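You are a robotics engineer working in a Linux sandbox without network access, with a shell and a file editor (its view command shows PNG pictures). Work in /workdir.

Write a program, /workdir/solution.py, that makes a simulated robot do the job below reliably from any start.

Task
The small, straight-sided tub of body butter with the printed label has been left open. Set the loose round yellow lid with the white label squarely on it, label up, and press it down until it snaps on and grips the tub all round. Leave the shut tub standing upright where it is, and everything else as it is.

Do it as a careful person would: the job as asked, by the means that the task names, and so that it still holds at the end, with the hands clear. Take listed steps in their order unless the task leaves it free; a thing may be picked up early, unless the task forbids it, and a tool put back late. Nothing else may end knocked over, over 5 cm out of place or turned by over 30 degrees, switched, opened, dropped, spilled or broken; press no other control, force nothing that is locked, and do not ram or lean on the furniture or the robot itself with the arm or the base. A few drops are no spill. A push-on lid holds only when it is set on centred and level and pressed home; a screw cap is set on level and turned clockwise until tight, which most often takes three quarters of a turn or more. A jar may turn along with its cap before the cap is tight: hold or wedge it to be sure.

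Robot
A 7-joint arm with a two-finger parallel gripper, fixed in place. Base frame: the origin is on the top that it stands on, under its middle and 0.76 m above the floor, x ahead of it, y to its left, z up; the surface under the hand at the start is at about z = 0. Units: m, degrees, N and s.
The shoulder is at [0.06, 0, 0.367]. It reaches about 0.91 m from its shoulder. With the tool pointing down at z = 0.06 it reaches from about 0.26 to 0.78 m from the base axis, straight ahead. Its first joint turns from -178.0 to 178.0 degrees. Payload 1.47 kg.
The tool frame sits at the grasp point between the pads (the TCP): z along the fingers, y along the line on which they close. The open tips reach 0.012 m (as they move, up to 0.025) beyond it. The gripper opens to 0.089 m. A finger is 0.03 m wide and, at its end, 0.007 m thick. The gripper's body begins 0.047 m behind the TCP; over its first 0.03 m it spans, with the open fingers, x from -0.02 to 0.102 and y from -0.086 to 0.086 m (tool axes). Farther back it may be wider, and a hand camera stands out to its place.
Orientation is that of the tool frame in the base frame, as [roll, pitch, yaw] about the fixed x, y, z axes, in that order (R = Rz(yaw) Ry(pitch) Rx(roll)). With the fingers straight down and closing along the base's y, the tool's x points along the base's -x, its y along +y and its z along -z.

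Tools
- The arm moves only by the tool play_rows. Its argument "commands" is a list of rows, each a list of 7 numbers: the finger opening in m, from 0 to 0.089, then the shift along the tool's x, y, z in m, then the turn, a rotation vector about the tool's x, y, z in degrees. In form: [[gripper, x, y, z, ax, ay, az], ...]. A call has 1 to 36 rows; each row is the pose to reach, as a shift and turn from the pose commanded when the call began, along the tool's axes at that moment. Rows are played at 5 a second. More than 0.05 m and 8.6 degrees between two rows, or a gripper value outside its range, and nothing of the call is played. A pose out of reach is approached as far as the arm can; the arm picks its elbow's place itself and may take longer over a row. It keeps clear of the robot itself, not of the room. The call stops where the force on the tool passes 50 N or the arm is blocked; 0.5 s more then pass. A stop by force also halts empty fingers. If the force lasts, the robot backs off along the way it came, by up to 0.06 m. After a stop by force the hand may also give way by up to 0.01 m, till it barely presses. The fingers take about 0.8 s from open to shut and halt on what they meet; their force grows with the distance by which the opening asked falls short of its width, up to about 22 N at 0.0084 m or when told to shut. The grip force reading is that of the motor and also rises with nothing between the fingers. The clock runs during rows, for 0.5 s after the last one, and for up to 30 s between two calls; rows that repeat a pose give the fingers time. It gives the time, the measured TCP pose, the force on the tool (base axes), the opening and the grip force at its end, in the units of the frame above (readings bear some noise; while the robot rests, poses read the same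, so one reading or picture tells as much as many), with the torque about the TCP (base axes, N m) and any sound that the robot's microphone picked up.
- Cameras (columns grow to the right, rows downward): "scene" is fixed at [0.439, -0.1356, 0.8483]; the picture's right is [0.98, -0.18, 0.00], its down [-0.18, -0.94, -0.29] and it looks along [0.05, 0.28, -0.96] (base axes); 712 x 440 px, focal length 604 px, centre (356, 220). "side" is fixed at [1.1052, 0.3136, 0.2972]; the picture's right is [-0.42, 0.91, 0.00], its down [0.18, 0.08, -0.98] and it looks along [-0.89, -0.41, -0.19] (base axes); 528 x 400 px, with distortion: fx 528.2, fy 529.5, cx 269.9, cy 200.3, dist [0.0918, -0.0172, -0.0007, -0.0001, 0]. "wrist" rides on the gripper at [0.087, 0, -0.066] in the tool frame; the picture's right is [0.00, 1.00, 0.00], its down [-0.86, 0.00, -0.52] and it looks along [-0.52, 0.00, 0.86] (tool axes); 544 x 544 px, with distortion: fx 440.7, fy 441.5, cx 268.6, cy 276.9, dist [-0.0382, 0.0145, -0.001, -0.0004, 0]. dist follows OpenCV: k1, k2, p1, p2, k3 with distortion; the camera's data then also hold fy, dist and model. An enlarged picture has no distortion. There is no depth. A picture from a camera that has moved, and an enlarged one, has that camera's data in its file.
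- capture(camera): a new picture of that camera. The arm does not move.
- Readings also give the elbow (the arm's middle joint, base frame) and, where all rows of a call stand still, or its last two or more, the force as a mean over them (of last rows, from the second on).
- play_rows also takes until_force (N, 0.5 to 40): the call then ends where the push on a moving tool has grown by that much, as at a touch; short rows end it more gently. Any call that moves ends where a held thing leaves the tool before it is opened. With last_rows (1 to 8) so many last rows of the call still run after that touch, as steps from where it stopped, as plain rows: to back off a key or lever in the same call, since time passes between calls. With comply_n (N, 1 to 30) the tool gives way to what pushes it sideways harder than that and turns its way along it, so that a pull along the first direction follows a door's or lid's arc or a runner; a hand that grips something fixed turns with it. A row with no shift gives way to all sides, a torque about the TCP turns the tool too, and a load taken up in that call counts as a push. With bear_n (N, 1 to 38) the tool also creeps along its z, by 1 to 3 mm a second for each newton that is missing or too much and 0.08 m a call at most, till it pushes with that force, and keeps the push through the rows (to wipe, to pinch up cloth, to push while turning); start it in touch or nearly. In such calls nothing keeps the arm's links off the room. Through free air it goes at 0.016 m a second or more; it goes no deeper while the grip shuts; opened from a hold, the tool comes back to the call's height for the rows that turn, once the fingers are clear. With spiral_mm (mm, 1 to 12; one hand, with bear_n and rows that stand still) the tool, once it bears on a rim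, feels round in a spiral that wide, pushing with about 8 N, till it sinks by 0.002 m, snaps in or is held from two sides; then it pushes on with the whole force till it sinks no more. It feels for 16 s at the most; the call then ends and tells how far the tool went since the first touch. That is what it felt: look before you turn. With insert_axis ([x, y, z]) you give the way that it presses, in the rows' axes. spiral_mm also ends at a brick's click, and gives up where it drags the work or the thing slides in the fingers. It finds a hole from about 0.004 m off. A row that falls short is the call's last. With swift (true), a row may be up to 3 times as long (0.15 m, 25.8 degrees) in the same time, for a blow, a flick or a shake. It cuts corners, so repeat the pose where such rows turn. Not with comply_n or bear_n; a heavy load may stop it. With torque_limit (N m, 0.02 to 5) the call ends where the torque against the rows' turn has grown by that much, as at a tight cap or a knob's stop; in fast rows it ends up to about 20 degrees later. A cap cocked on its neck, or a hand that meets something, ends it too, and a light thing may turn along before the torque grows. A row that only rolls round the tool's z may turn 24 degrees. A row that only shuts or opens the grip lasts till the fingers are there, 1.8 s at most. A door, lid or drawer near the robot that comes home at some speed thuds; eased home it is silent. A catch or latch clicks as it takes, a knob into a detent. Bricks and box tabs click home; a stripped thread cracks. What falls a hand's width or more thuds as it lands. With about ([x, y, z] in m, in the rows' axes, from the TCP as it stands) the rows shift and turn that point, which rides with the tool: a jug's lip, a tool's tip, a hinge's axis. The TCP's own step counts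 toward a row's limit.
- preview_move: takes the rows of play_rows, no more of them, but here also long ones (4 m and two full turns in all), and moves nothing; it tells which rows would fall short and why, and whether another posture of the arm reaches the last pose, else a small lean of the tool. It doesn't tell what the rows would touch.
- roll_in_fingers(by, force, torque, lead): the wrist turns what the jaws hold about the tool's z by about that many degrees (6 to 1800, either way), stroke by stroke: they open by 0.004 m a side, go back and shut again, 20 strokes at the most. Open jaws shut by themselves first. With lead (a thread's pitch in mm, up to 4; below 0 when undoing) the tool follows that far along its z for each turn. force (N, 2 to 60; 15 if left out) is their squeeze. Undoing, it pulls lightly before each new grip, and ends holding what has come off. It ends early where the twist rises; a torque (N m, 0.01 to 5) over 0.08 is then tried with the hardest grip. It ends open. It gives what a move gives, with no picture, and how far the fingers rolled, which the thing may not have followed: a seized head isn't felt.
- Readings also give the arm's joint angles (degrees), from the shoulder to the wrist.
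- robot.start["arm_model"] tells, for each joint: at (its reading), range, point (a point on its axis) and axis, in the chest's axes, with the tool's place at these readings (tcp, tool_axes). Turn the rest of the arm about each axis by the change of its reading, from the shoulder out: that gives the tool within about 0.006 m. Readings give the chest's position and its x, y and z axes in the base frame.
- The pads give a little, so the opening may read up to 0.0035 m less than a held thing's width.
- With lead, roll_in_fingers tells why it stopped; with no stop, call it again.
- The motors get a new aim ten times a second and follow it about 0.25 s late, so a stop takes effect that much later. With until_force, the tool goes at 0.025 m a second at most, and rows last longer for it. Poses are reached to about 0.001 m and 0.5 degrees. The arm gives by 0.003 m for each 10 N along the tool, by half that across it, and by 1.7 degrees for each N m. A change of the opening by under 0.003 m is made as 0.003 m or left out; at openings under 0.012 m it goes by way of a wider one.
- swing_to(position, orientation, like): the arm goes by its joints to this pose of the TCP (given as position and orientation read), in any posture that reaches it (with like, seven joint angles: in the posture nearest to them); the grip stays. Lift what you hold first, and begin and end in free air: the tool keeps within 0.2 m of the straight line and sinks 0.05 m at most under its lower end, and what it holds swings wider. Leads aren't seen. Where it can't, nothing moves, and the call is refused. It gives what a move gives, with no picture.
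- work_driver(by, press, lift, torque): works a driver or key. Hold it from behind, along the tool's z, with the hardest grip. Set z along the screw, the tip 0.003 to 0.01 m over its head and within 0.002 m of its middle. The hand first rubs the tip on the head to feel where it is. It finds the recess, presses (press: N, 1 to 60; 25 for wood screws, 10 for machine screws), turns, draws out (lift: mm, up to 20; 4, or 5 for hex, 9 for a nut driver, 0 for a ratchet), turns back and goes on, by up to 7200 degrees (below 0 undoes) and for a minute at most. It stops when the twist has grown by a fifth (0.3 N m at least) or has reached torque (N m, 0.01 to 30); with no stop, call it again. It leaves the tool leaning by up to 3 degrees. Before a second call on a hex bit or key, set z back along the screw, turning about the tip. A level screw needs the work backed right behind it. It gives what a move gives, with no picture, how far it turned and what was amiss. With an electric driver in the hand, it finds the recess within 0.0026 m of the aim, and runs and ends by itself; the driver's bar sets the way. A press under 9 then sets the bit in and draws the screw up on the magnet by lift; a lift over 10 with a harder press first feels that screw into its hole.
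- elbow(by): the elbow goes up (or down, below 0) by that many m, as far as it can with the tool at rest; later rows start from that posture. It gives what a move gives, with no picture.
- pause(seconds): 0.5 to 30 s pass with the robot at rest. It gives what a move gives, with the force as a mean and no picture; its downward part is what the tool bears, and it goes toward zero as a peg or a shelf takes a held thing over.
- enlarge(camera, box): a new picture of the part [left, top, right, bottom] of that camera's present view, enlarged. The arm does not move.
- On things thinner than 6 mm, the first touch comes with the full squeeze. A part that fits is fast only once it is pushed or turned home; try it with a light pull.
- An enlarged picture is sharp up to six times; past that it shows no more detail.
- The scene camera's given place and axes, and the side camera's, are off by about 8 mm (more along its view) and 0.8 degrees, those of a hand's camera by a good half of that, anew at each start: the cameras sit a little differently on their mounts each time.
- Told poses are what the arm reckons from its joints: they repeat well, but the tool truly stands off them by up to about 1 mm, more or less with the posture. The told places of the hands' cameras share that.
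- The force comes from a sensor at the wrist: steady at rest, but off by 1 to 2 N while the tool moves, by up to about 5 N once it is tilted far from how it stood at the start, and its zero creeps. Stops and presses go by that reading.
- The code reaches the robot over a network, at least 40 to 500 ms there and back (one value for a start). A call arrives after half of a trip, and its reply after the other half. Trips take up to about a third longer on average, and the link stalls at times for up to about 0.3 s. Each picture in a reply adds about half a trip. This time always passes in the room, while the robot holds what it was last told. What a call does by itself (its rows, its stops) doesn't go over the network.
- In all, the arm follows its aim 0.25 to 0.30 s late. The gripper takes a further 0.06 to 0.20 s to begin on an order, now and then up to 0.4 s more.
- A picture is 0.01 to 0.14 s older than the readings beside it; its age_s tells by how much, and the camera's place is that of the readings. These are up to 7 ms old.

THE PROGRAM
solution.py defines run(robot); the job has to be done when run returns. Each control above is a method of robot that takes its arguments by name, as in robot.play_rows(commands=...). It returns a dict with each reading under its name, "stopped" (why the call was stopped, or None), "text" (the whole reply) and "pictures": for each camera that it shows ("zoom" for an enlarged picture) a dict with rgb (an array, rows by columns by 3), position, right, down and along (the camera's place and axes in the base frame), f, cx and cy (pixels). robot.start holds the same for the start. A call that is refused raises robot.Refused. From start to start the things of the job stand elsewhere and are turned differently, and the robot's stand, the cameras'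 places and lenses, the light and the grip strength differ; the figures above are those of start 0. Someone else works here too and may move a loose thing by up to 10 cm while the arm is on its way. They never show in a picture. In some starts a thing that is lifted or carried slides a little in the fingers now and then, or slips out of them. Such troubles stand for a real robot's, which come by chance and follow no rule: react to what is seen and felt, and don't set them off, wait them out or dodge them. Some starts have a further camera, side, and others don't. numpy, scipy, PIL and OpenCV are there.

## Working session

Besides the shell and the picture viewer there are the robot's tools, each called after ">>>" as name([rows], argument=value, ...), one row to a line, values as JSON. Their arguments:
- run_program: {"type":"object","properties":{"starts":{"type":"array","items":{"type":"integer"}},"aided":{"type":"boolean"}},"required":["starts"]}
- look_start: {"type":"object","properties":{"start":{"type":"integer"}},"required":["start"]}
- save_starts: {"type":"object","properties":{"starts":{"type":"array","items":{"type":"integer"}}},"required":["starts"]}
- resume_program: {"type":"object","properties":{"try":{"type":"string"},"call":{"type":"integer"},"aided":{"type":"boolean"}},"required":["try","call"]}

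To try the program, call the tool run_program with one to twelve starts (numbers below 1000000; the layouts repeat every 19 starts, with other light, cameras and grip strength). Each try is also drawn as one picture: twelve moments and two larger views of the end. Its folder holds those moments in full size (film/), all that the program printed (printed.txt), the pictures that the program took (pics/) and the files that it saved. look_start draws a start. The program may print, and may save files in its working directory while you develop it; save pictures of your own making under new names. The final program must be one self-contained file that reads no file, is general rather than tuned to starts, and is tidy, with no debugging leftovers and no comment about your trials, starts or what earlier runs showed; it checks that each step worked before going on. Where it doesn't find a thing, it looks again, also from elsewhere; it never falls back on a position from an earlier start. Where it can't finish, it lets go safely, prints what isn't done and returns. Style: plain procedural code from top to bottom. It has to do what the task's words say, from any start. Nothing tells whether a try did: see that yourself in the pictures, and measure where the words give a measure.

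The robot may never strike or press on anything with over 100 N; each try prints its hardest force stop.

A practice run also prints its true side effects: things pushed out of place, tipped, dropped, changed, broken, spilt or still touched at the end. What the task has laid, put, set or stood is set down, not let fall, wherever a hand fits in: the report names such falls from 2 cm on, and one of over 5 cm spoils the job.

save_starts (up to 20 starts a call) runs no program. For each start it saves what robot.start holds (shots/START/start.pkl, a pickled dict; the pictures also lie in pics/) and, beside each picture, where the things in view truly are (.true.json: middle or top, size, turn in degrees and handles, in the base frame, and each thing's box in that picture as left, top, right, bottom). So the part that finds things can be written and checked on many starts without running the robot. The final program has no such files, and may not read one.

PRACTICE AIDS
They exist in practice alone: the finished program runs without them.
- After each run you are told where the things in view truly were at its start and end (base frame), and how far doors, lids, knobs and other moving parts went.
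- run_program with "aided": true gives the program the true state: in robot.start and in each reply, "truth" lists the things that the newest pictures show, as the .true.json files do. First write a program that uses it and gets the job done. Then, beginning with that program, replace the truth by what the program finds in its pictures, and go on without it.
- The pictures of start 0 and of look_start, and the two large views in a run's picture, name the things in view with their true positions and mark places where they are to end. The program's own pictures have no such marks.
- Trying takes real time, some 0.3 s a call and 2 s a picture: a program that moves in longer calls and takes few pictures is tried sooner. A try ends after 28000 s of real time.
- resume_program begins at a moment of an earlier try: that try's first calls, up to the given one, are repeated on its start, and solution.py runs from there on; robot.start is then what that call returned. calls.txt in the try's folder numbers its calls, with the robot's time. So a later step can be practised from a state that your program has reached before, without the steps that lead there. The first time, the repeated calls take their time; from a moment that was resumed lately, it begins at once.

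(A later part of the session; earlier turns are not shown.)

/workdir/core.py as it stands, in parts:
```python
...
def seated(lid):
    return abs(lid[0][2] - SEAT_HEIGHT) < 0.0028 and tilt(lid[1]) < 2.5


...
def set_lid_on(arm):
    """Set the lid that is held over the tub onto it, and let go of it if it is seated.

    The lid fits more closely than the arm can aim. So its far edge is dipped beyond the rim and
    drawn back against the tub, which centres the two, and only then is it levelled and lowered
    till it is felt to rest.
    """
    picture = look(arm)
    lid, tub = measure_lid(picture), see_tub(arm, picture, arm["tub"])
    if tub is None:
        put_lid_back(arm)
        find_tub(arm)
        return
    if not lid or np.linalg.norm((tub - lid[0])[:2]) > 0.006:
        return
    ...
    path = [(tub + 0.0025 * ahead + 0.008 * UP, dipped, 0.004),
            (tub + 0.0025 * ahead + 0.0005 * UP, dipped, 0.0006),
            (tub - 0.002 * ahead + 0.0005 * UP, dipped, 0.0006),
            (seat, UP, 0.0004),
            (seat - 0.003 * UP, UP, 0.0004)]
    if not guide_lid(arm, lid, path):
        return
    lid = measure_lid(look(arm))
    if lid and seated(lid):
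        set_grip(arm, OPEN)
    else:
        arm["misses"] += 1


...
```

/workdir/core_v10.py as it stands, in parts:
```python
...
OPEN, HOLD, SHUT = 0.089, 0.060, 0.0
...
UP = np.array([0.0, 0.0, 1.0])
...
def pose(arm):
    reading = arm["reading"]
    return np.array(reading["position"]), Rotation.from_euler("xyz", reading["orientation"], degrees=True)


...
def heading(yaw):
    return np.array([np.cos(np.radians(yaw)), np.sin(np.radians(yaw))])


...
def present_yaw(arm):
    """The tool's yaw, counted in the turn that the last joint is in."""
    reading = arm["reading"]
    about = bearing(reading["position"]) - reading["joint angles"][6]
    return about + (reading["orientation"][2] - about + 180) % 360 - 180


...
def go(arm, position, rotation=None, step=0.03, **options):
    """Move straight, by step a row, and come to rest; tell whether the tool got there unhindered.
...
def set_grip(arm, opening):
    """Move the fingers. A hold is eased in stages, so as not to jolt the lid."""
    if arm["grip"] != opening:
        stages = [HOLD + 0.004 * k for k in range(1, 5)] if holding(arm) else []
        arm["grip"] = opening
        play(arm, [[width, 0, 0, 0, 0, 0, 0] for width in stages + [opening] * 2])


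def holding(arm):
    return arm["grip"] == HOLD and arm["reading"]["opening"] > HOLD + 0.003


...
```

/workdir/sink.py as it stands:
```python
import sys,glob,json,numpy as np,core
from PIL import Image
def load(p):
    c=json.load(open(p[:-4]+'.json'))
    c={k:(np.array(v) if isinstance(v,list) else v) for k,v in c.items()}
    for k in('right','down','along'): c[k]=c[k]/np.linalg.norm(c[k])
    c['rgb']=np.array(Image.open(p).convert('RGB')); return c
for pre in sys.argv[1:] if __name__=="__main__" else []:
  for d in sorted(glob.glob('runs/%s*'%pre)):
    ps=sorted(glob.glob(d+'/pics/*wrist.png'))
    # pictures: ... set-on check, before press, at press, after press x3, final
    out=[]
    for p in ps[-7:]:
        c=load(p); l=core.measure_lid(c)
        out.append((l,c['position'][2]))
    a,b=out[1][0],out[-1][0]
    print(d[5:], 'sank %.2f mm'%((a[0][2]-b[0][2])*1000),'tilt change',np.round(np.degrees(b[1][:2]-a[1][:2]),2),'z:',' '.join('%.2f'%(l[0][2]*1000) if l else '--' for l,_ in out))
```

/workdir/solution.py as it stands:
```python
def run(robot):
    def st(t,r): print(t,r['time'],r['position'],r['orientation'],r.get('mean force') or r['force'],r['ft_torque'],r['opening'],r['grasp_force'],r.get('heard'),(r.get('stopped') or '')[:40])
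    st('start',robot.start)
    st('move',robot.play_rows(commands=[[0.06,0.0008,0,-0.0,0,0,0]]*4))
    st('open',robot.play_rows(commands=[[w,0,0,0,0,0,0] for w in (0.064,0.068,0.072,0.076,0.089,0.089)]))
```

>>> resume_program(try="072_start8006", call=38)

```text
start 8006: the program ran to its end; ended at 84 s after 2 calls; force stops 0; side effects: none; picture: runs/077_start8006/film.png
truly, at the start (base frame, m): body butter middle [0.291, 0.074, 0.025], turned -58.0 degrees; sponge middle [0.424, -0.17, 0.013]; highlighter middle [0.288, -0.139, 0.008], turned -43.0 degrees; face cloth middle [0.603, -0.326, 0.003], its own corners [[0.777, -0.321, 0.007], [0.613, -0.16, 0.003], [0.445, -0.326, 0.004], [0.61, -0.487, 0.003]], 100% lying open; highlighter middle [0.266, -0.125, 0.008], turned -48.0 degrees; highlighter middle [0.243, -0.11, 0.008], turned -53.0 degrees; green highlighter cap middle [0.257, -0.172, 0.007], turned -43.0 degrees; pink highlighter cap middle [0.231, -0.155, 0.007], turned -48.0 degrees; yellow highlighter cap middle [0.207, -0.137, 0.007], turned -53.0 degrees; cotton bud box lid middle [0.41, -0.453, 0.018], turned 143.0 degrees; cotton bud box middle [0.41, -0.453, 0.009], turned 143.0 degrees; small white dish middle [0.238, -0.356, 0.015], turned 135.0 degrees
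truly, at the end (base frame, m): body butter middle [0.288, 0.075, 0.025], turned -59.0 degrees; lid middle [0.288, 0.075, 0.049], turned 70.0 degrees; highlighter middle [0.243, -0.11, 0.008], turned -53.0 degrees; highlighter middle [0.266, -0.125, 0.008], turned -48.0 degrees; highlighter middle [0.288, -0.139, 0.008], turned -43.0 degrees; yellow highlighter cap middle [0.207, -0.137, 0.007], turned -53.0 degrees; pink highlighter cap middle [0.231, -0.155, 0.007], turned -48.0 degrees; green highlighter cap middle [0.257, -0.172, 0.007], turned -43.0 degrees; sponge middle [0.424, -0.17, 0.013]; yellow duck figure middle [0.067, -0.262, 0.028], turned 165.0 degrees; small white dish middle [0.238, -0.356, 0.015], turned 135.0 degrees; panda figure middle [-0.036, -0.23, 0.039], turned 135.0 degrees
start 79.4 [0.2875, 0.0748, 0.0634] [-179.9, 0.1, 18.0] [0.4, -0.1, 3.3] [0.05, 0.03, -0.01] 0.0716 21.8 None stopped in row 4: the force on the tool 
move 81.0 [0.2878, 0.0746, 0.0634] [-179.8, 0.1, 18.0] [-0.67, 0.54, 3.34] [0.07, -0.01, 0.0] 0.0716 22.3 None 
open 84.2 [0.2884, 0.075, 0.063] [-179.8, 0.1, 17.9] [-0.15, 0.08, 0.38] [-0.02, -0.04, 0.01] 0.0888 0.0 None
```

```bash
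cd /workdir && cp core_v10.py solution.py && python - <<'E'
import glob,pickle,os,collections
C=collections.Counter()
for d in sorted(glob.glob('runs/*')):
    if not os.path.exists(d+'/log.pkl'): continue
    try: L=pickle.load(open(d+'/log.pkl','rb'))
    except Exception as e: continue
    for i,e in enumerate(L):
        if len(e)!=4: break
        n,who,o,r=e
        if 'snap' in str(r.get('heard','')):
            w=who.replace('<module>>','')
            C[w]+=1
            if 'press_lid>sink_to' not in w:
                prev=[x for x in L[:i] if x[0]!='capture']
                p=prev[-1][3] if prev else {}
                print(d[5:],i+1,w,'prev force',p.get('force'),p.get('position'),'now',r.get('position'))
print(C)
E
```

```text
010_start2 54 press_lid prev force [-0.3, 0.0, 0.8] [0.6138, 0.0759, 0.0791] now [0.6174, 0.077, 0.0775]
011_start10 179 press_lid prev force [0.3, -0.1, 1.0] [0.4526, 0.0828, 0.0787] now [0.4546, 0.0835, 0.0769]
011_start3 57 press_lid prev force [0.1, -0.5, 1.1] [0.4696, 0.2768, 0.0786] now [0.4721, 0.2781, 0.0769]
011_start4 54 press_lid prev force [0.3, 0.2, 0.4] [0.4266, 0.1263, 0.0786] now [0.4289, 0.1266, 0.0767]
011_start5 47 press_lid prev force [0.0, -0.1, 0.8] [0.5707, 0.1542, 0.0784] now [0.5736, 0.1551, 0.0765]
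011_start6 55 press_lid prev force [-0.3, -0.1, 0.4] [0.5909, 0.2644, 0.0783] now [0.5947, 0.2671, 0.0766]
011_start7 62 press_lid prev force [-0.8, -0.7, 2.1] [0.2919, 0.0753, 0.0785] now [0.2924, 0.0757, 0.0773]
011_start8 59 press_lid prev force [-0.2, -0.3, 0.9] [0.4591, 0.1165, 0.079] now [0.4612, 0.1173, 0.0775]
011_start9 58 press_lid>feel_down prev force [0.2, -0.1, 0.3] [0.309, 0.0712, 0.0877] now [0.3093, 0.0711, 0.0782]
062_start7005 38 set_lid_on>set_grip prev force [-0.1, 0.3, 1.3] [0.495, 0.2602, 0.064] now [0.4952, 0.2604, 0.064]
Counter({'press_lid>sink_to>go': 79, 'press_lid': 8, 'press_lid>feel_down': 1, 'set_lid_on>set_grip': 1})
```

```bash
cd /workdir && cat > rel2.py <<'E'
import sys
dz=float(sys.argv[1]); seed=int(sys.argv[2]); N=int(sys.argv[3])
tail='''

def run(robot):
    arm={"robot":robot,"reading":robot.start,"grip":HOLD,"camera error":np.zeros(6),"lid":None,"tub":None,"bad yaws":[]}
    rng=np.random.default_rng(%d); DZ=%r
    heard=[]
    orig=robot.play_rows
    import types
    w=types.SimpleNamespace(Refused=robot.Refused)
    def pr(**k):
        r=orig(**k)
        if r.get('heard'): heard.append((stage[0],r['heard']))
        return r
    w.play_rows=pr; arm['robot']=w
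    home,rot=pose(arm); ahead=np.r_[heading(present_yaw(arm)),0]
    stage=['']; F=[]; G=[]
    for n in range(%d):
        stage[0]='grip'; set_grip(arm,HOLD)
        if not holding(arm): print('lost'); break
        stage[0]='lift'
        side=(1 if n%%2==0 else -1)*0.0015*ahead+np.r_[rng.normal(0,0.0003,2),0]
        go(arm,home+side+0.0008*UP,rot,step=0.001)
        stage[0]='lower'; go(arm,home+side-0.003*UP,rot,step=0.0004,until_force=3)
        F.append(arm['reading']['force'][2])
        if DZ:
            stage[0]='unload'; go(arm,pose(arm)[0]+DZ*UP)
        G.append(arm['reading']['force'][2])
        stage[0]='release'; set_grip(arm,OPEN)
        if heard: break
    print('cycles',n+1,heard,'force',np.round([np.mean(F),np.std(F),np.max(F)],1),'at release',np.round([np.mean(G),np.std(G),np.max(G)],1),G[-1])
'''%(seed,dz,N)
open('solution.py','w').write(open('core_v10.py').read()+tail)
E
python rel2.py 0 1 100
```

```text
(no output)
```

>>> resume_program(try="072_start8006", call=38)

```text
start 8006: the program ran to its end; ended at 86 s after 3 calls; force stops 0; side effects: none; picture: runs/078_start8006/film.png
truly, at the start (base frame, m): body butter middle [0.291, 0.074, 0.025], turned -58.0 degrees; sponge middle [0.424, -0.17, 0.013]; highlighter middle [0.288, -0.139, 0.008], turned -43.0 degrees; face cloth middle [0.603, -0.326, 0.003], its own corners [[0.777, -0.321, 0.007], [0.613, -0.16, 0.003], [0.445, -0.326, 0.004], [0.61, -0.487, 0.003]], 100% lying open; highlighter middle [0.266, -0.125, 0.008], turned -48.0 degrees; highlighter middle [0.243, -0.11, 0.008], turned -53.0 degrees; green highlighter cap middle [0.257, -0.172, 0.007], turned -43.0 degrees; pink highlighter cap middle [0.231, -0.155, 0.007], turned -48.0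 degrees; yellow highlighter cap middle [0.207, -0.137, 0.007], turned -53.0 degrees; cotton bud box lid middle [0.41, -0.453, 0.018], turned 143.0 degrees; cotton bud box middle [0.41, -0.453, 0.009], turned 143.0 degrees; small white dish middle [0.238, -0.356, 0.015], turned 135.0 degrees
truly, at the end (base frame, m): body butter middle [0.29, 0.075, 0.025], turned -59.0 degrees; lid middle [0.29, 0.075, 0.049], turned 70.0 degrees; highlighter middle [0.243, -0.11, 0.008], turned -53.0 degrees; highlighter middle [0.266, -0.125, 0.008], turned -48.0 degrees; highlighter middle [0.288, -0.139, 0.008], turned -43.0 degrees; yellow highlighter cap middle [0.207, -0.137, 0.007], turned -53.0 degrees; pink highlighter cap middle [0.231, -0.155, 0.007], turned -48.0 degrees; green highlighter cap middle [0.257, -0.172, 0.007], turned -43.0 degrees; sponge middle [0.424, -0.17, 0.013]; yellow duck figure middle [0.067, -0.262, 0.028], turned 165.0 degrees; small white dish middle [0.238, -0.356, 0.015], turned 135.0 degrees
cycles 1 [('release', 'snap')] force [2.1 0.  2.1] at release [2.1 0.  2.1] 2.1
```

```bash
cd /workdir && python rel2.py 0.0007 1 100
```

```text
(no output)
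```

>>> resume_program(try="072_start8006", call=38)

```text
start 8006: the program ran to its end; ended at 106 s after 14 calls; force stops 0; side effects: none; picture: runs/079_start8006/film.png
truly, at the start (base frame, m): body butter middle [0.291, 0.074, 0.025], turned -58.0 degrees; sponge middle [0.424, -0.17, 0.013]; highlighter middle [0.288, -0.139, 0.008], turned -43.0 degrees; face cloth middle [0.603, -0.326, 0.003], its own corners [[0.777, -0.321, 0.007], [0.613, -0.16, 0.003], [0.445, -0.326, 0.004], [0.61, -0.487, 0.003]], 100% lying open; highlighter middle [0.266, -0.125, 0.008], turned -48.0 degrees; highlighter middle [0.243, -0.11, 0.008], turned -53.0 degrees; green highlighter cap middle [0.257, -0.172, 0.007], turned -43.0 degrees; pink highlighter cap middle [0.231, -0.155, 0.007], turned -48.0 degrees; yellow highlighter cap middle [0.207, -0.137, 0.007], turned -53.0 degrees; cotton bud box lid middle [0.41, -0.453, 0.018], turned 143.0 degrees; cotton bud box middle [0.41, -0.453, 0.009], turned 143.0 degrees; small white dish middle [0.238, -0.356, 0.015], turned 135.0 degrees
truly, at the end (base frame, m): body butter middle [0.29, 0.076, 0.025], turned -59.0 degrees; lid middle [0.29, 0.076, 0.048], turned 71.0 degrees; highlighter middle [0.243, -0.11, 0.008], turned -53.0 degrees; highlighter middle [0.266, -0.125, 0.008], turned -48.0 degrees; highlighter middle [0.288, -0.139, 0.008], turned -43.0 degrees; yellow highlighter cap middle [0.207, -0.137, 0.007], turned -53.0 degrees; pink highlighter cap middle [0.231, -0.155, 0.007], turned -48.0 degrees; green highlighter cap middle [0.257, -0.172, 0.007], turned -43.0 degrees; sponge middle [0.424, -0.17, 0.013]; small white dish middle [0.238, -0.356, 0.015], turned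 135.0 degrees
cycles 3 [('lift', 'snap')] force [1.9 0.4 2.2] at release [-0.3  0.1 -0.2] -0.2
```

```bash
cd /workdir && cat > rel3.py <<'E'
import sys
dx=float(sys.argv[1]); dz=float(sys.argv[2]); sig=float(sys.argv[3]); N=int(sys.argv[4])
tail='''

def run(robot):
    arm={"robot":robot,"reading":robot.start,"grip":HOLD,"camera error":np.zeros(6),"lid":None,"tub":None,"bad yaws":[]}
    rng=np.random.default_rng(1); DX=%r; DZ=%r; SIG=%r
    heard=[]
    orig=robot.play_rows
    import types
    w=types.SimpleNamespace(Refused=robot.Refused)
    def pr(**k):
        r=orig(**k)
        if r.get('heard'): heard.append((stage[0],r['heard']))
        return r
    w.play_rows=pr; arm['robot']=w
    home,rot=pose(arm); ahead=np.r_[heading(present_yaw(arm)),0]
    stage=['']; F=[]; G=[]
    for n in range(%d):
        stage[0]='grip'; set_grip(arm,HOLD)
        if not holding(arm): print('lost'); break
        stage[0]='lift'
        side=DX*ahead+np.r_[rng.normal(0,SIG,2),0]
        go(arm,home+side+0.0008*UP,rot,step=0.001)
        stage[0]='lower'; go(arm,home+side-0.003*UP,rot,step=0.0004,until_force=3)
        F.append(arm['reading']['force'][2])
        if DZ:
            stage[0]='unload'; go(arm,pose(arm)[0]+DZ*UP)
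        G.append(arm['reading']['force'][2])
        stage[0]='release'; set_grip(arm,OPEN)
        if heard: break
    print('cycles',n+1,heard,'force',np.round([np.mean(F),np.std(F),np.max(F)],1),'at release',np.round([np.mean(G),np.std(G),np.max(G)],1),G[-1])
'''%(dx,dz,sig,N)
open('solution.py','w').write(open('core_v10.py').read()+tail)
E
python rel3.py 0.0005 0.0007 0.0001 40
```

```text
(no output)
```

>>> resume_program(try="072_start8006", call=38)

```text
start 8006: the program ran to its end; ended at 105 s after 14 calls; force stops 0; side effects: none; picture: runs/080_start8006/film.png
truly, at the start (base frame, m): body butter middle [0.291, 0.074, 0.025], turned -58.0 degrees; sponge middle [0.424, -0.17, 0.013]; highlighter middle [0.288, -0.139, 0.008], turned -43.0 degrees; face cloth middle [0.603, -0.326, 0.003], its own corners [[0.777, -0.321, 0.007], [0.613, -0.16, 0.003], [0.445, -0.326, 0.004], [0.61, -0.487, 0.003]], 100% lying open; highlighter middle [0.266, -0.125, 0.008], turned -48.0 degrees; highlighter middle [0.243, -0.11, 0.008], turned -53.0 degrees; green highlighter cap middle [0.257, -0.172, 0.007], turned -43.0 degrees; pink highlighter cap middle [0.231, -0.155, 0.007], turned -48.0 degrees; yellow highlighter cap middle [0.207, -0.137, 0.007], turned -53.0 degrees; cotton bud box lid middle [0.41, -0.453, 0.018], turned 143.0 degrees; cotton bud box middle [0.41, -0.453, 0.009], turned 143.0 degrees; small white dish middle [0.238, -0.356, 0.015], turned 135.0 degrees
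truly, at the end (base frame, m): body butter middle [0.289, 0.074, 0.025], turned -59.0 degrees; lid middle [0.289, 0.074, 0.048], turned 71.0 degrees; highlighter middle [0.243, -0.11, 0.008], turned -53.0 degrees; highlighter middle [0.266, -0.125, 0.008], turned -48.0 degrees; highlighter middle [0.288, -0.139, 0.008], turned -43.0 degrees; yellow highlighter cap middle [0.207, -0.137, 0.007], turned -53.0 degrees; pink highlighter cap middle [0.231, -0.155, 0.007], turned -48.0 degrees; green highlighter cap middle [0.257, -0.172, 0.007], turned -43.0 degrees; sponge middle [0.424, -0.17, 0.013]; small white dish middle [0.238, -0.356, 0.015], turned 135.0 degrees; panda figure middle [-0.036, -0.23, 0.039], turned 135.0 degrees
cycles 3 [('lower', 'snap')] force [1.3 1.2 2.2] at release [-0.3  0.2  0. ] -0.5
```

```bash
cd /workdir && python rel3.py 0.0005 0 0.0001 40
```

```text
(no output)
```

>>> resume_program(try="072_start8006", call=38)

```text
start 8006: the program ran to its end; ended at 85 s after 3 calls; force stops 0; side effects: none; picture: runs/081_start8006/film.png
truly, at the start (base frame, m): body butter middle [0.291, 0.074, 0.025], turned -58.0 degrees; sponge middle [0.424, -0.17, 0.013]; highlighter middle [0.288, -0.139, 0.008], turned -43.0 degrees; face cloth middle [0.603, -0.326, 0.003], its own corners [[0.777, -0.321, 0.007], [0.613, -0.16, 0.003], [0.445, -0.326, 0.004], [0.61, -0.487, 0.003]], 100% lying open; highlighter middle [0.266, -0.125, 0.008], turned -48.0 degrees; highlighter middle [0.243, -0.11, 0.008], turned -53.0 degrees; green highlighter cap middle [0.257, -0.172, 0.007], turned -43.0 degrees; pink highlighter cap middle [0.231, -0.155, 0.007], turned -48.0 degrees; yellow highlighter cap middle [0.207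, -0.137, 0.007], turned -53.0 degrees; cotton bud box lid middle [0.41, -0.453, 0.018], turned 143.0 degrees; cotton bud box middle [0.41, -0.453, 0.009], turned 143.0 degrees; small white dish middle [0.238, -0.356, 0.015], turned 135.0 degrees
truly, at the end (base frame, m): body butter middle [0.289, 0.075, 0.025], turned -59.0 degrees; lid middle [0.289, 0.075, 0.049], turned 70.0 degrees; highlighter middle [0.243, -0.11, 0.008], turned -53.0 degrees; highlighter middle [0.266, -0.125, 0.008], turned -48.0 degrees; highlighter middle [0.288, -0.139, 0.008], turned -43.0 degrees; yellow highlighter cap middle [0.207, -0.137, 0.007], turned -53.0 degrees; pink highlighter cap middle [0.231, -0.155, 0.007], turned -48.0 degrees; green highlighter cap middle [0.257, -0.172, 0.007], turned -43.0 degrees; sponge middle [0.424, -0.17, 0.013]; yellow duck figure middle [0.067, -0.262, 0.028], turned 165.0 degrees; small white dish middle [0.238, -0.356, 0.015], turned 135.0 degrees; panda figure middle [-0.036, -0.23, 0.039], turned 135.0 degrees
cycles 1 [('release', 'snap')] force [2.1 0.  2.1] at release [2.1 0.  2.1] 2.1
```

```bash
cd /workdir && python - <<'E'
s=open('core_v10.py').read()
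old='''    if lid and seated(lid):
        set_grip(arm, OPEN)
    else:
'''
new='''    if lid and seated(lid):
        go(arm, pose(arm)[0] + 0.0007 * UP)
        set_grip(arm, OPEN)
    else:
'''
assert old in s
s=s.replace(old,new)
old='''    drawn back against the tub, which centres the two, and only then is it levelled and lowered
    till it is felt to rest.
'''
new='''    drawn back against the tub, which centres the two, and only then is it levelled and lowered
    till it is felt to rest. The hand takes its push off again before it opens.
'''
assert old in s
s=s.replace(old,new)
open('core.py','w').write(s)
E
cp core.py core_v11.py; cat core.py devtail.py > solution.py
cat > snaps.py <<'E'
import glob,pickle,os,sys
for d in sorted(sum((glob.glob(f'runs/{a}*') for a in sys.argv[1:]),[])):
    L=pickle.load(open(d+'/log.pkl','rb'))
    out=[]
    for i,(n,who,o,r) in enumerate(L):
        w=who.replace('<module>>','')
        if r.get('heard'): out.append((i+1,w,r['heard']))
        if w=='set_lid_on>go': out.append(('unload',L[i-2][3]['force'][2],r['force'][2],round((r['position'][2]-L[i-2][3]['position'][2])*1000,1)))
    print(d[5:],out)
E
```

```text
(no output)
```

>>> run_program(starts=[8006,7005,3304,3405,5004,23])

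```text
start 8006: the program ran to its end; ended at 129 s after 66 calls; force stops 0; side effects: none; picture: runs/082_start8006/film.png
truly, at the start (base frame, m): body butter middle [0.291, 0.074, 0.025], turned -58.0 degrees; sponge middle [0.424, -0.17, 0.013]; highlighter middle [0.288, -0.139, 0.008], turned -43.0 degrees; face cloth middle [0.603, -0.326, 0.003], its own corners [[0.777, -0.321, 0.007], [0.613, -0.16, 0.003], [0.445, -0.326, 0.004], [0.61, -0.487, 0.003]], 100% lying open; highlighter middle [0.266, -0.125, 0.008], turned -48.0 degrees; highlighter middle [0.243, -0.11, 0.008], turned -53.0 degrees; green highlighter cap middle [0.257, -0.172, 0.007], turned -43.0 degrees; pink highlighter cap middle [0.231, -0.155, 0.007], turned -48.0 degrees; yellow highlighter cap middle [0.207, -0.137, 0.007], turned -53.0 degrees; cotton bud box lid middle [0.41, -0.453, 0.018], turned 143.0 degrees; cotton bud box middle [0.41, -0.453, 0.009], turned 143.0 degrees; small white dish middle [0.238, -0.356, 0.015], turned 135.0 degrees
truly, at the end (base frame, m): body butter middle [0.289, 0.074, 0.025], turned -58.0 degrees; lid middle [0.289, 0.074, 0.048], turned 70.0 degrees; highlighter middle [0.243, -0.11, 0.008], turned -53.0 degrees; highlighter middle [0.266, -0.125, 0.008], turned -48.0 degrees; highlighter middle [0.288, -0.139, 0.008], turned -43.0 degrees; sponge middle [0.424, -0.17, 0.013]; yellow highlighter cap middle [0.207, -0.137, 0.007], turned -53.0 degrees; pink highlighter cap middle [0.231, -0.155, 0.007], turned -48.0 degrees; green highlighter cap middle [0.257, -0.172, 0.007], turned -43.0 degrees; white earphone case lid middle [0.124, -0.194, 0.021], turned to -0.0 degrees (shut 0.0, open 115.0); white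 earphone case middle [0.124, -0.194, 0.007], turned 160.0 degrees
truly, parts that move: white earphone case lid turns from 0 (shut) to 115 (open) degrees: -0 at the start, -0 to -0 on the way, -0 at the end
At a light pull the lid bears 2.0 N.
Done: the lid is snapped onto the tub.

start 7005: the program ran to its end; ended at 145 s after 66 calls; force stops 0; side effects: none; picture: runs/082_start7005/film.png
truly, at the start (base frame, m): body butter middle [0.496, 0.262, 0.025], turned -177.0 degrees; yellow highlighter cap middle [0.357, 0.301, 0.007], turned 172.0 degrees; white earphone case lid middle [0.375, 0.4, 0.021], turned to -0.0 degrees (shut 0.0, open 115.0); highlighter middle [0.35, 0.256, 0.008], turned 172.0 degrees; pink highlighter cap middle [0.327, 0.296, 0.007], turned 177.0 degrees; highlighter middle [0.324, 0.25, 0.008], turned 177.0 degrees; white earphone case middle [0.375, 0.4, 0.007], turned 25.0 degrees; glue bottle cap middle [0.293, 0.538, 0.164], turned 20.0 degrees; green highlighter cap middle [0.297, 0.29, 0.007], turned -178.0 degrees; highlighter middle [0.298, 0.244, 0.008], turned -178.0 degrees; glue bottle middle [0.293, 0.538, 0.125], turned 20.0 degrees; yellow duck figure middle [0.367, 0.488, 0.028], turned 30.0 degrees; lilac pill case lid middle [0.372, 0.548, 0.062], turned to -0.0 degrees (shut 0.0, open 115.0); cream pot lid middle [0.293, 0.538, 0.075], turned 0.0 degrees; lilac pill case middle [0.372, 0.548, 0.049], turned 6.0 degrees; pink keepsake box lid middle [0.377, 0.548, 0.038], turned to -0.0 degrees (shut 0.0, open 115.0)
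truly, at the end (base frame, m): body butter middle [0.496, 0.261, 0.025], turned -177.0 degrees; lid middle [0.496, 0.261, 0.048], turned 28.0 degrees; yellow highlighter cap middle [0.357, 0.301, 0.007], turned 172.0 degrees; highlighter middle [0.35, 0.256, 0.008], turned 172.0 degrees; white earphone case lid middle [0.375, 0.4, 0.021], turned to -0.0 degrees (shut 0.0, open 115.0); pink highlighter cap middle [0.327, 0.296, 0.007], turned 177.0 degrees; highlighter middle [0.324, 0.25, 0.008], turned 177.0 degrees; white earphone case middle [0.375, 0.4, 0.007], turned 25.0 degrees; highlighter middle [0.298, 0.244, 0.008], turned -178.0 degrees; green highlighter cap middle [0.297, 0.29, 0.007], turned -178.0 degrees; yellow duck figure middle [0.367, 0.488, 0.028], turned 30.0 degrees; panda figure middle [0.463, 0.539, 0.039], turned 0.0 degrees; lilac pill case lid middle [0.372, 0.548, 0.062], turned to -0.0 degrees (shut 0.0, open 115.0); lilac pill case middle [0.372, 0.548, 0.049], turned 6.0 degrees; pink keepsake box lid middle [0.377, 0.548, 0.038], turned to -0.0 degrees (shut 0.0, open 115.0); glue bottle cap middle [0.293, 0.538, 0.164], turned 20.0 degrees
truly, parts that move: white earphone case lid turns from 0 (shut) to 115 (open) degrees: -0 at the start, -0 to -0 on the way, -0 at the end; lilac pill case lid turns from 0 (shut) to 115 (open) degrees: -0 at the start, -0 to -0 on the way, -0 at the end; pink keepsake box lid turns from 0 (shut) to 115 (open) degrees: -0 at the start, -0 to -0 on the way, -0 at the end
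At a light pull the lid bears 1.9 N.
Done: the lid is snapped onto the tub.

start 3304: the program ran to its end; ended at 109 s after 65 calls; force stops 0; side effects: none; picture: runs/082_start3304/film.png
truly, at the start (base frame, m): body butter middle [0.309, 0.096, 0.025], turned -98.0 degrees; lid middle [0.55, 0.02, 0.005], turned 0.0 degrees; highlighter middle [0.3, 0.256, 0.008], turned 172.0 degrees; highlighter middle [0.274, 0.25, 0.008], turned 177.0 degrees; yellow highlighter cap middle [0.307, 0.301, 0.007], turned 172.0 degrees; highlighter middle [0.248, 0.244, 0.008], turned -178.0 degrees; pink highlighter cap middle [0.277, 0.296, 0.007], turned 177.0 degrees; green highlighter cap middle [0.247, 0.29, 0.007], turned -178.0 degrees; white earphone case lid middle [0.325, 0.4, 0.021], turned to -0.0 degrees (shut 0.0, open 115.0); white earphone case middle [0.325, 0.4, 0.007], turned 25.0 degrees; crusted cream lip oil cap middle [0.765, 0.309, 0.008], turned 171.0 degrees; crusted white lip tint cap middle [0.784, 0.311, 0.006], turned 172.0 degrees; sponge middle [0.13, 0.17, 0.013]; crusted cream lip oil middle [0.769, 0.333, 0.008], turned 171.0 degrees; yellow duck figure middle [0.317, 0.488, 0.028], turned 30.0 degrees; long red black-cap lip gloss cap middle [0.808, 0.315, 0.008], turned 173.0 degrees
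truly, at the end (base frame, m): body butter middle [0.308, 0.095, 0.025], turned -97.0 degrees; lid middle [0.308, 0.095, 0.048], turned 19.0 degrees; highlighter middle [0.3, 0.256, 0.008], turned 172.0 degrees; highlighter middle [0.274, 0.25, 0.008], turned 177.0 degrees; highlighter middle [0.248, 0.244, 0.008], turned -178.0 degrees; yellow highlighter cap middle [0.307, 0.301, 0.007], turned 172.0 degrees; pink highlighter cap middle [0.277, 0.296, 0.007], turned 177.0 degrees; green highlighter cap middle [0.247, 0.29, 0.007], turned -178.0 degrees; sponge middle [0.13, 0.17, 0.013]; white earphone case lid middle [0.325, 0.4, 0.021], turned to -0.0 degrees (shut 0.0, open 115.0); white earphone case middle [0.325, 0.4, 0.007], turned 25.0 degrees; small white dish middle [0.13, 0.297, 0.015], turned 0.0 degrees; yellow duck figure middle [0.317, 0.488, 0.028], turned 30.0 degrees; glue bottle cap middle [0.243, 0.538, 0.164], turned 20.0 degrees; glue bottle middle [0.243, 0.538, 0.125], turned 20.0 degrees; lilac pill case lid middle [0.322, 0.548, 0.062], turned to -0.0 degrees (shut 0.0, open 115.0)
truly, parts that move: white earphone case lid turns from 0 (shut) to 115 (open) degrees: -0 at the start, -0 to -0 on the way, -0 at the end; lilac pill case lid turns from 0 (shut) to 115 (open) degrees: -0 at the start, -0 to -0 on the way, -0 at the end
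At a light pull the lid bears 2.2 N.
Done: the lid is snapped onto the tub.

start 3405: the program ran to its end; ended at 109 s after 65 calls; force stops 0; side effects: none; picture: runs/082_start3405/film.png
truly, at the start (base frame, m): body butter middle [0.428, 0.126, 0.025], turned 68.0 degrees; highlighter middle [0.3, 0.256, 0.008], turned 172.0 degrees; highlighter middle [0.274, 0.25, 0.008], turned 177.0 degrees; yellow highlighter cap middle [0.307, 0.301, 0.007], turned 172.0 degrees; pink highlighter cap middle [0.277, 0.296, 0.007], turned 177.0 degrees; highlighter middle [0.248, 0.244, 0.008], turned -178.0 degrees; green highlighter cap middle [0.247, 0.29, 0.007], turned -178.0 degrees; white earphone case lid middle [0.325, 0.4, 0.021], turned to -0.0 degrees (shut 0.0, open 115.0); lid middle [0.55, 0.02, 0.005], turned 0.0 degrees; white earphone case middle [0.325, 0.4, 0.007], turned 25.0 degrees; sponge middle [0.13, 0.17, 0.013]
truly, at the end (base frame, m): body butter middle [0.427, 0.125, 0.025], turned 68.0 degrees; lid middle [0.427, 0.125, 0.048], turned 16.0 degrees; highlighter middle [0.3, 0.256, 0.008], turned 172.0 degrees; highlighter middle [0.274, 0.25, 0.008], turned 177.0 degrees; highlighter middle [0.248, 0.244, 0.008], turned -178.0 degrees; yellow highlighter cap middle [0.307, 0.301, 0.007], turned 172.0 degrees; pink highlighter cap middle [0.277, 0.296, 0.007], turned 177.0 degrees; green highlighter cap middle [0.247, 0.29, 0.007], turned -178.0 degrees; white earphone case lid middle [0.325, 0.4, 0.021], turned to -0.0 degrees (shut 0.0, open 115.0); white earphone case middle [0.325, 0.4, 0.007], turned 25.0 degrees; sponge middle [0.13, 0.17, 0.013]; yellow duck figure middle [0.317, 0.488, 0.028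], turned 30.0 degrees
truly, parts that move: white earphone case lid turns from 0 (shut) to 115 (open) degrees: -0 at the start, -0 to -0 on the way, -0 at the end
At a light pull the lid bears 1.7 N.
Done: the lid is snapped onto the tub.

start 5004: the program ran to its end; ended at 115 s after 65 calls; force stops 0; side effects: none; picture: runs/082_start5004/film.png
truly, at the start (base frame, m): body butter middle [0.291, 0.074, 0.025], turned -58.0 degrees; lid middle [0.233, 0.233, 0.005], turned 135.0 degrees; highlighter middle [0.243, -0.11, 0.008], turned -53.0 degrees; highlighter middle [0.266, -0.125, 0.008], turned -48.0 degrees; highlighter middle [0.288, -0.139, 0.008], turned -43.0 degrees; sponge middle [0.424, -0.17, 0.013]
truly, at the end (base frame, m): body butter middle [0.288, 0.074, 0.025], turned -58.0 degrees; lid middle [0.288, 0.074, 0.048], turned 54.0 degrees; highlighter middle [0.243, -0.11, 0.008], turned -53.0 degrees; highlighter middle [0.266, -0.125, 0.008], turned -48.0 degrees; highlighter middle [0.288, -0.139, 0.008], turned -43.0 degrees; sponge middle [0.424, -0.17, 0.013]; yellow highlighter cap middle [0.207, -0.137, 0.007], turned -53.0 degrees; pink highlighter cap middle [0.231, -0.155, 0.007], turned -48.0 degrees; green highlighter cap middle [0.257, -0.172, 0.007], turned -43.0 degrees; white earphone case lid middle [0.124, -0.194, 0.021], turned to -0.0 degrees (shut 0.0, open 115.0); white earphone case middle [0.124, -0.194, 0.007], turned 160.0 degrees
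truly, parts that move: white earphone case lid turns from 0 (shut) to 115 (open) degrees: -0 at the start, -0 to -0 on the way, -0 at the end
At a light pull the lid bears 1.8 N.
Done: the lid is snapped onto the tub.

start 23: the program ran to its end; ended at 112 s after 65 calls; force stops 0; side effects: none; picture: runs/082_start23/film.png
truly, at the start (base frame, m): body butter middle [0.428, 0.126, 0.025], turned 68.0 degrees; lid middle [0.55, 0.02, 0.005], turned 0.0 degrees
truly, at the end (base frame, m): body butter middle [0.427, 0.125, 0.025], turned 68.0 degrees; lid middle [0.427, 0.125, 0.048], turned 16.0 degrees; highlighter middle [0.3, 0.256, 0.008], turned 172.0 degrees; highlighter middle [0.274, 0.25, 0.008], turned 177.0 degrees; highlighter middle [0.248, 0.244, 0.008], turned -178.0 degrees; yellow highlighter cap middle [0.307, 0.301, 0.007], turned 172.0 degrees; pink highlighter cap middle [0.277, 0.296, 0.007], turned 177.0 degrees; green highlighter cap middle [0.247, 0.29, 0.007], turned -178.0 degrees; white earphone case lid middle [0.325, 0.4, 0.021], turned to -0.0 degrees (shut 0.0, open 115.0); white earphone case middle [0.325, 0.4, 0.007], turned 25.0 degrees; sponge middle [0.13, 0.17, 0.013]; yellow duck figure middle [0.317, 0.488, 0.028], turned 30.0 degrees; panda figure middle [0.413, 0.539, 0.039], turned 0.0 degrees; lilac pill case lid middle [0.322, 0.548, 0.062], turned to -0.0 degrees (shut 0.0, open 115.0)
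truly, parts that move: white earphone case lid turns from 0 (shut) to 115 (open) degrees: -0 at the start, -0 to -0 on the way, -0 at the end; lilac pill case lid turns from 0 (shut) to 115 (open) degrees: -0 at the start, -0 to -0 on the way, -0 at the end; pink keepsake box lid turns from 0 (shut) to 115 (open) degrees: -0 at the start, -0 to -0 on the way, -0 at the end
At a light pull the lid bears 1.8 N.
Done: the lid is snapped onto the tub.
```

```bash
cd /workdir && R=$(ls runs | tail -1 | cut -c1-3); python snaps.py $R; python sink.py $R
```

```text
082_start23 [('unload', 0.1, 0.0, 0.0), (48, 'press_lid>sink_to>go', 'snap')]
082_start3304 [('unload', 0.8, 0.3, 0.1), (48, 'press_lid>sink_to>go', 'snap')]
082_start3405 [('unload', 0.7, -0.1, 0.9), (48, 'press_lid>sink_to>go', 'snap')]
082_start5004 [('unload', 0.5, 0.7, 0.0), (48, 'press_lid>sink_to>go', 'snap')]
082_start7005 [('unload', 0.6, 0.4, 0.1), (49, 'press_lid>sink_to>go', 'snap')]
082_start8006 [('unload', 3.5, -0.7, 1.0), (49, 'press_lid>sink_to>go', 'snap')]
082_start23 sank 1.07 mm tilt change [-0.01 -0.03] z: 48.46 48.27 -- 47.12 46.87 46.97 47.20
082_start3304 sank 1.32 mm tilt change [ 0.06 -0.05] z: 38.24 37.70 -- 36.95 36.92 36.92 36.37
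082_start3405 sank 1.15 mm tilt change [0.07 0.01] z: 47.41 47.31 -- 45.99 46.01 46.14 46.16
082_start5004 sank 1.15 mm tilt change [-0.11 -0.02] z: 44.67 43.98 -- 43.52 43.53 43.53 42.83
082_start7005 sank 1.34 mm tilt change [0.05 0.03] z: 42.86 42.89 -- 41.57 41.67 41.90 41.55
082_start8006 sank 1.04 mm tilt change [-0.13 -0.11] z: 44.40 45.04 -- 43.19 43.00 43.19 44.00
```

```bash
cd /workdir && cp core_v11.py solution.py && python -c "import solution" && ls runs | grep -c "start80[12][0-9]"
```

```text
0
```

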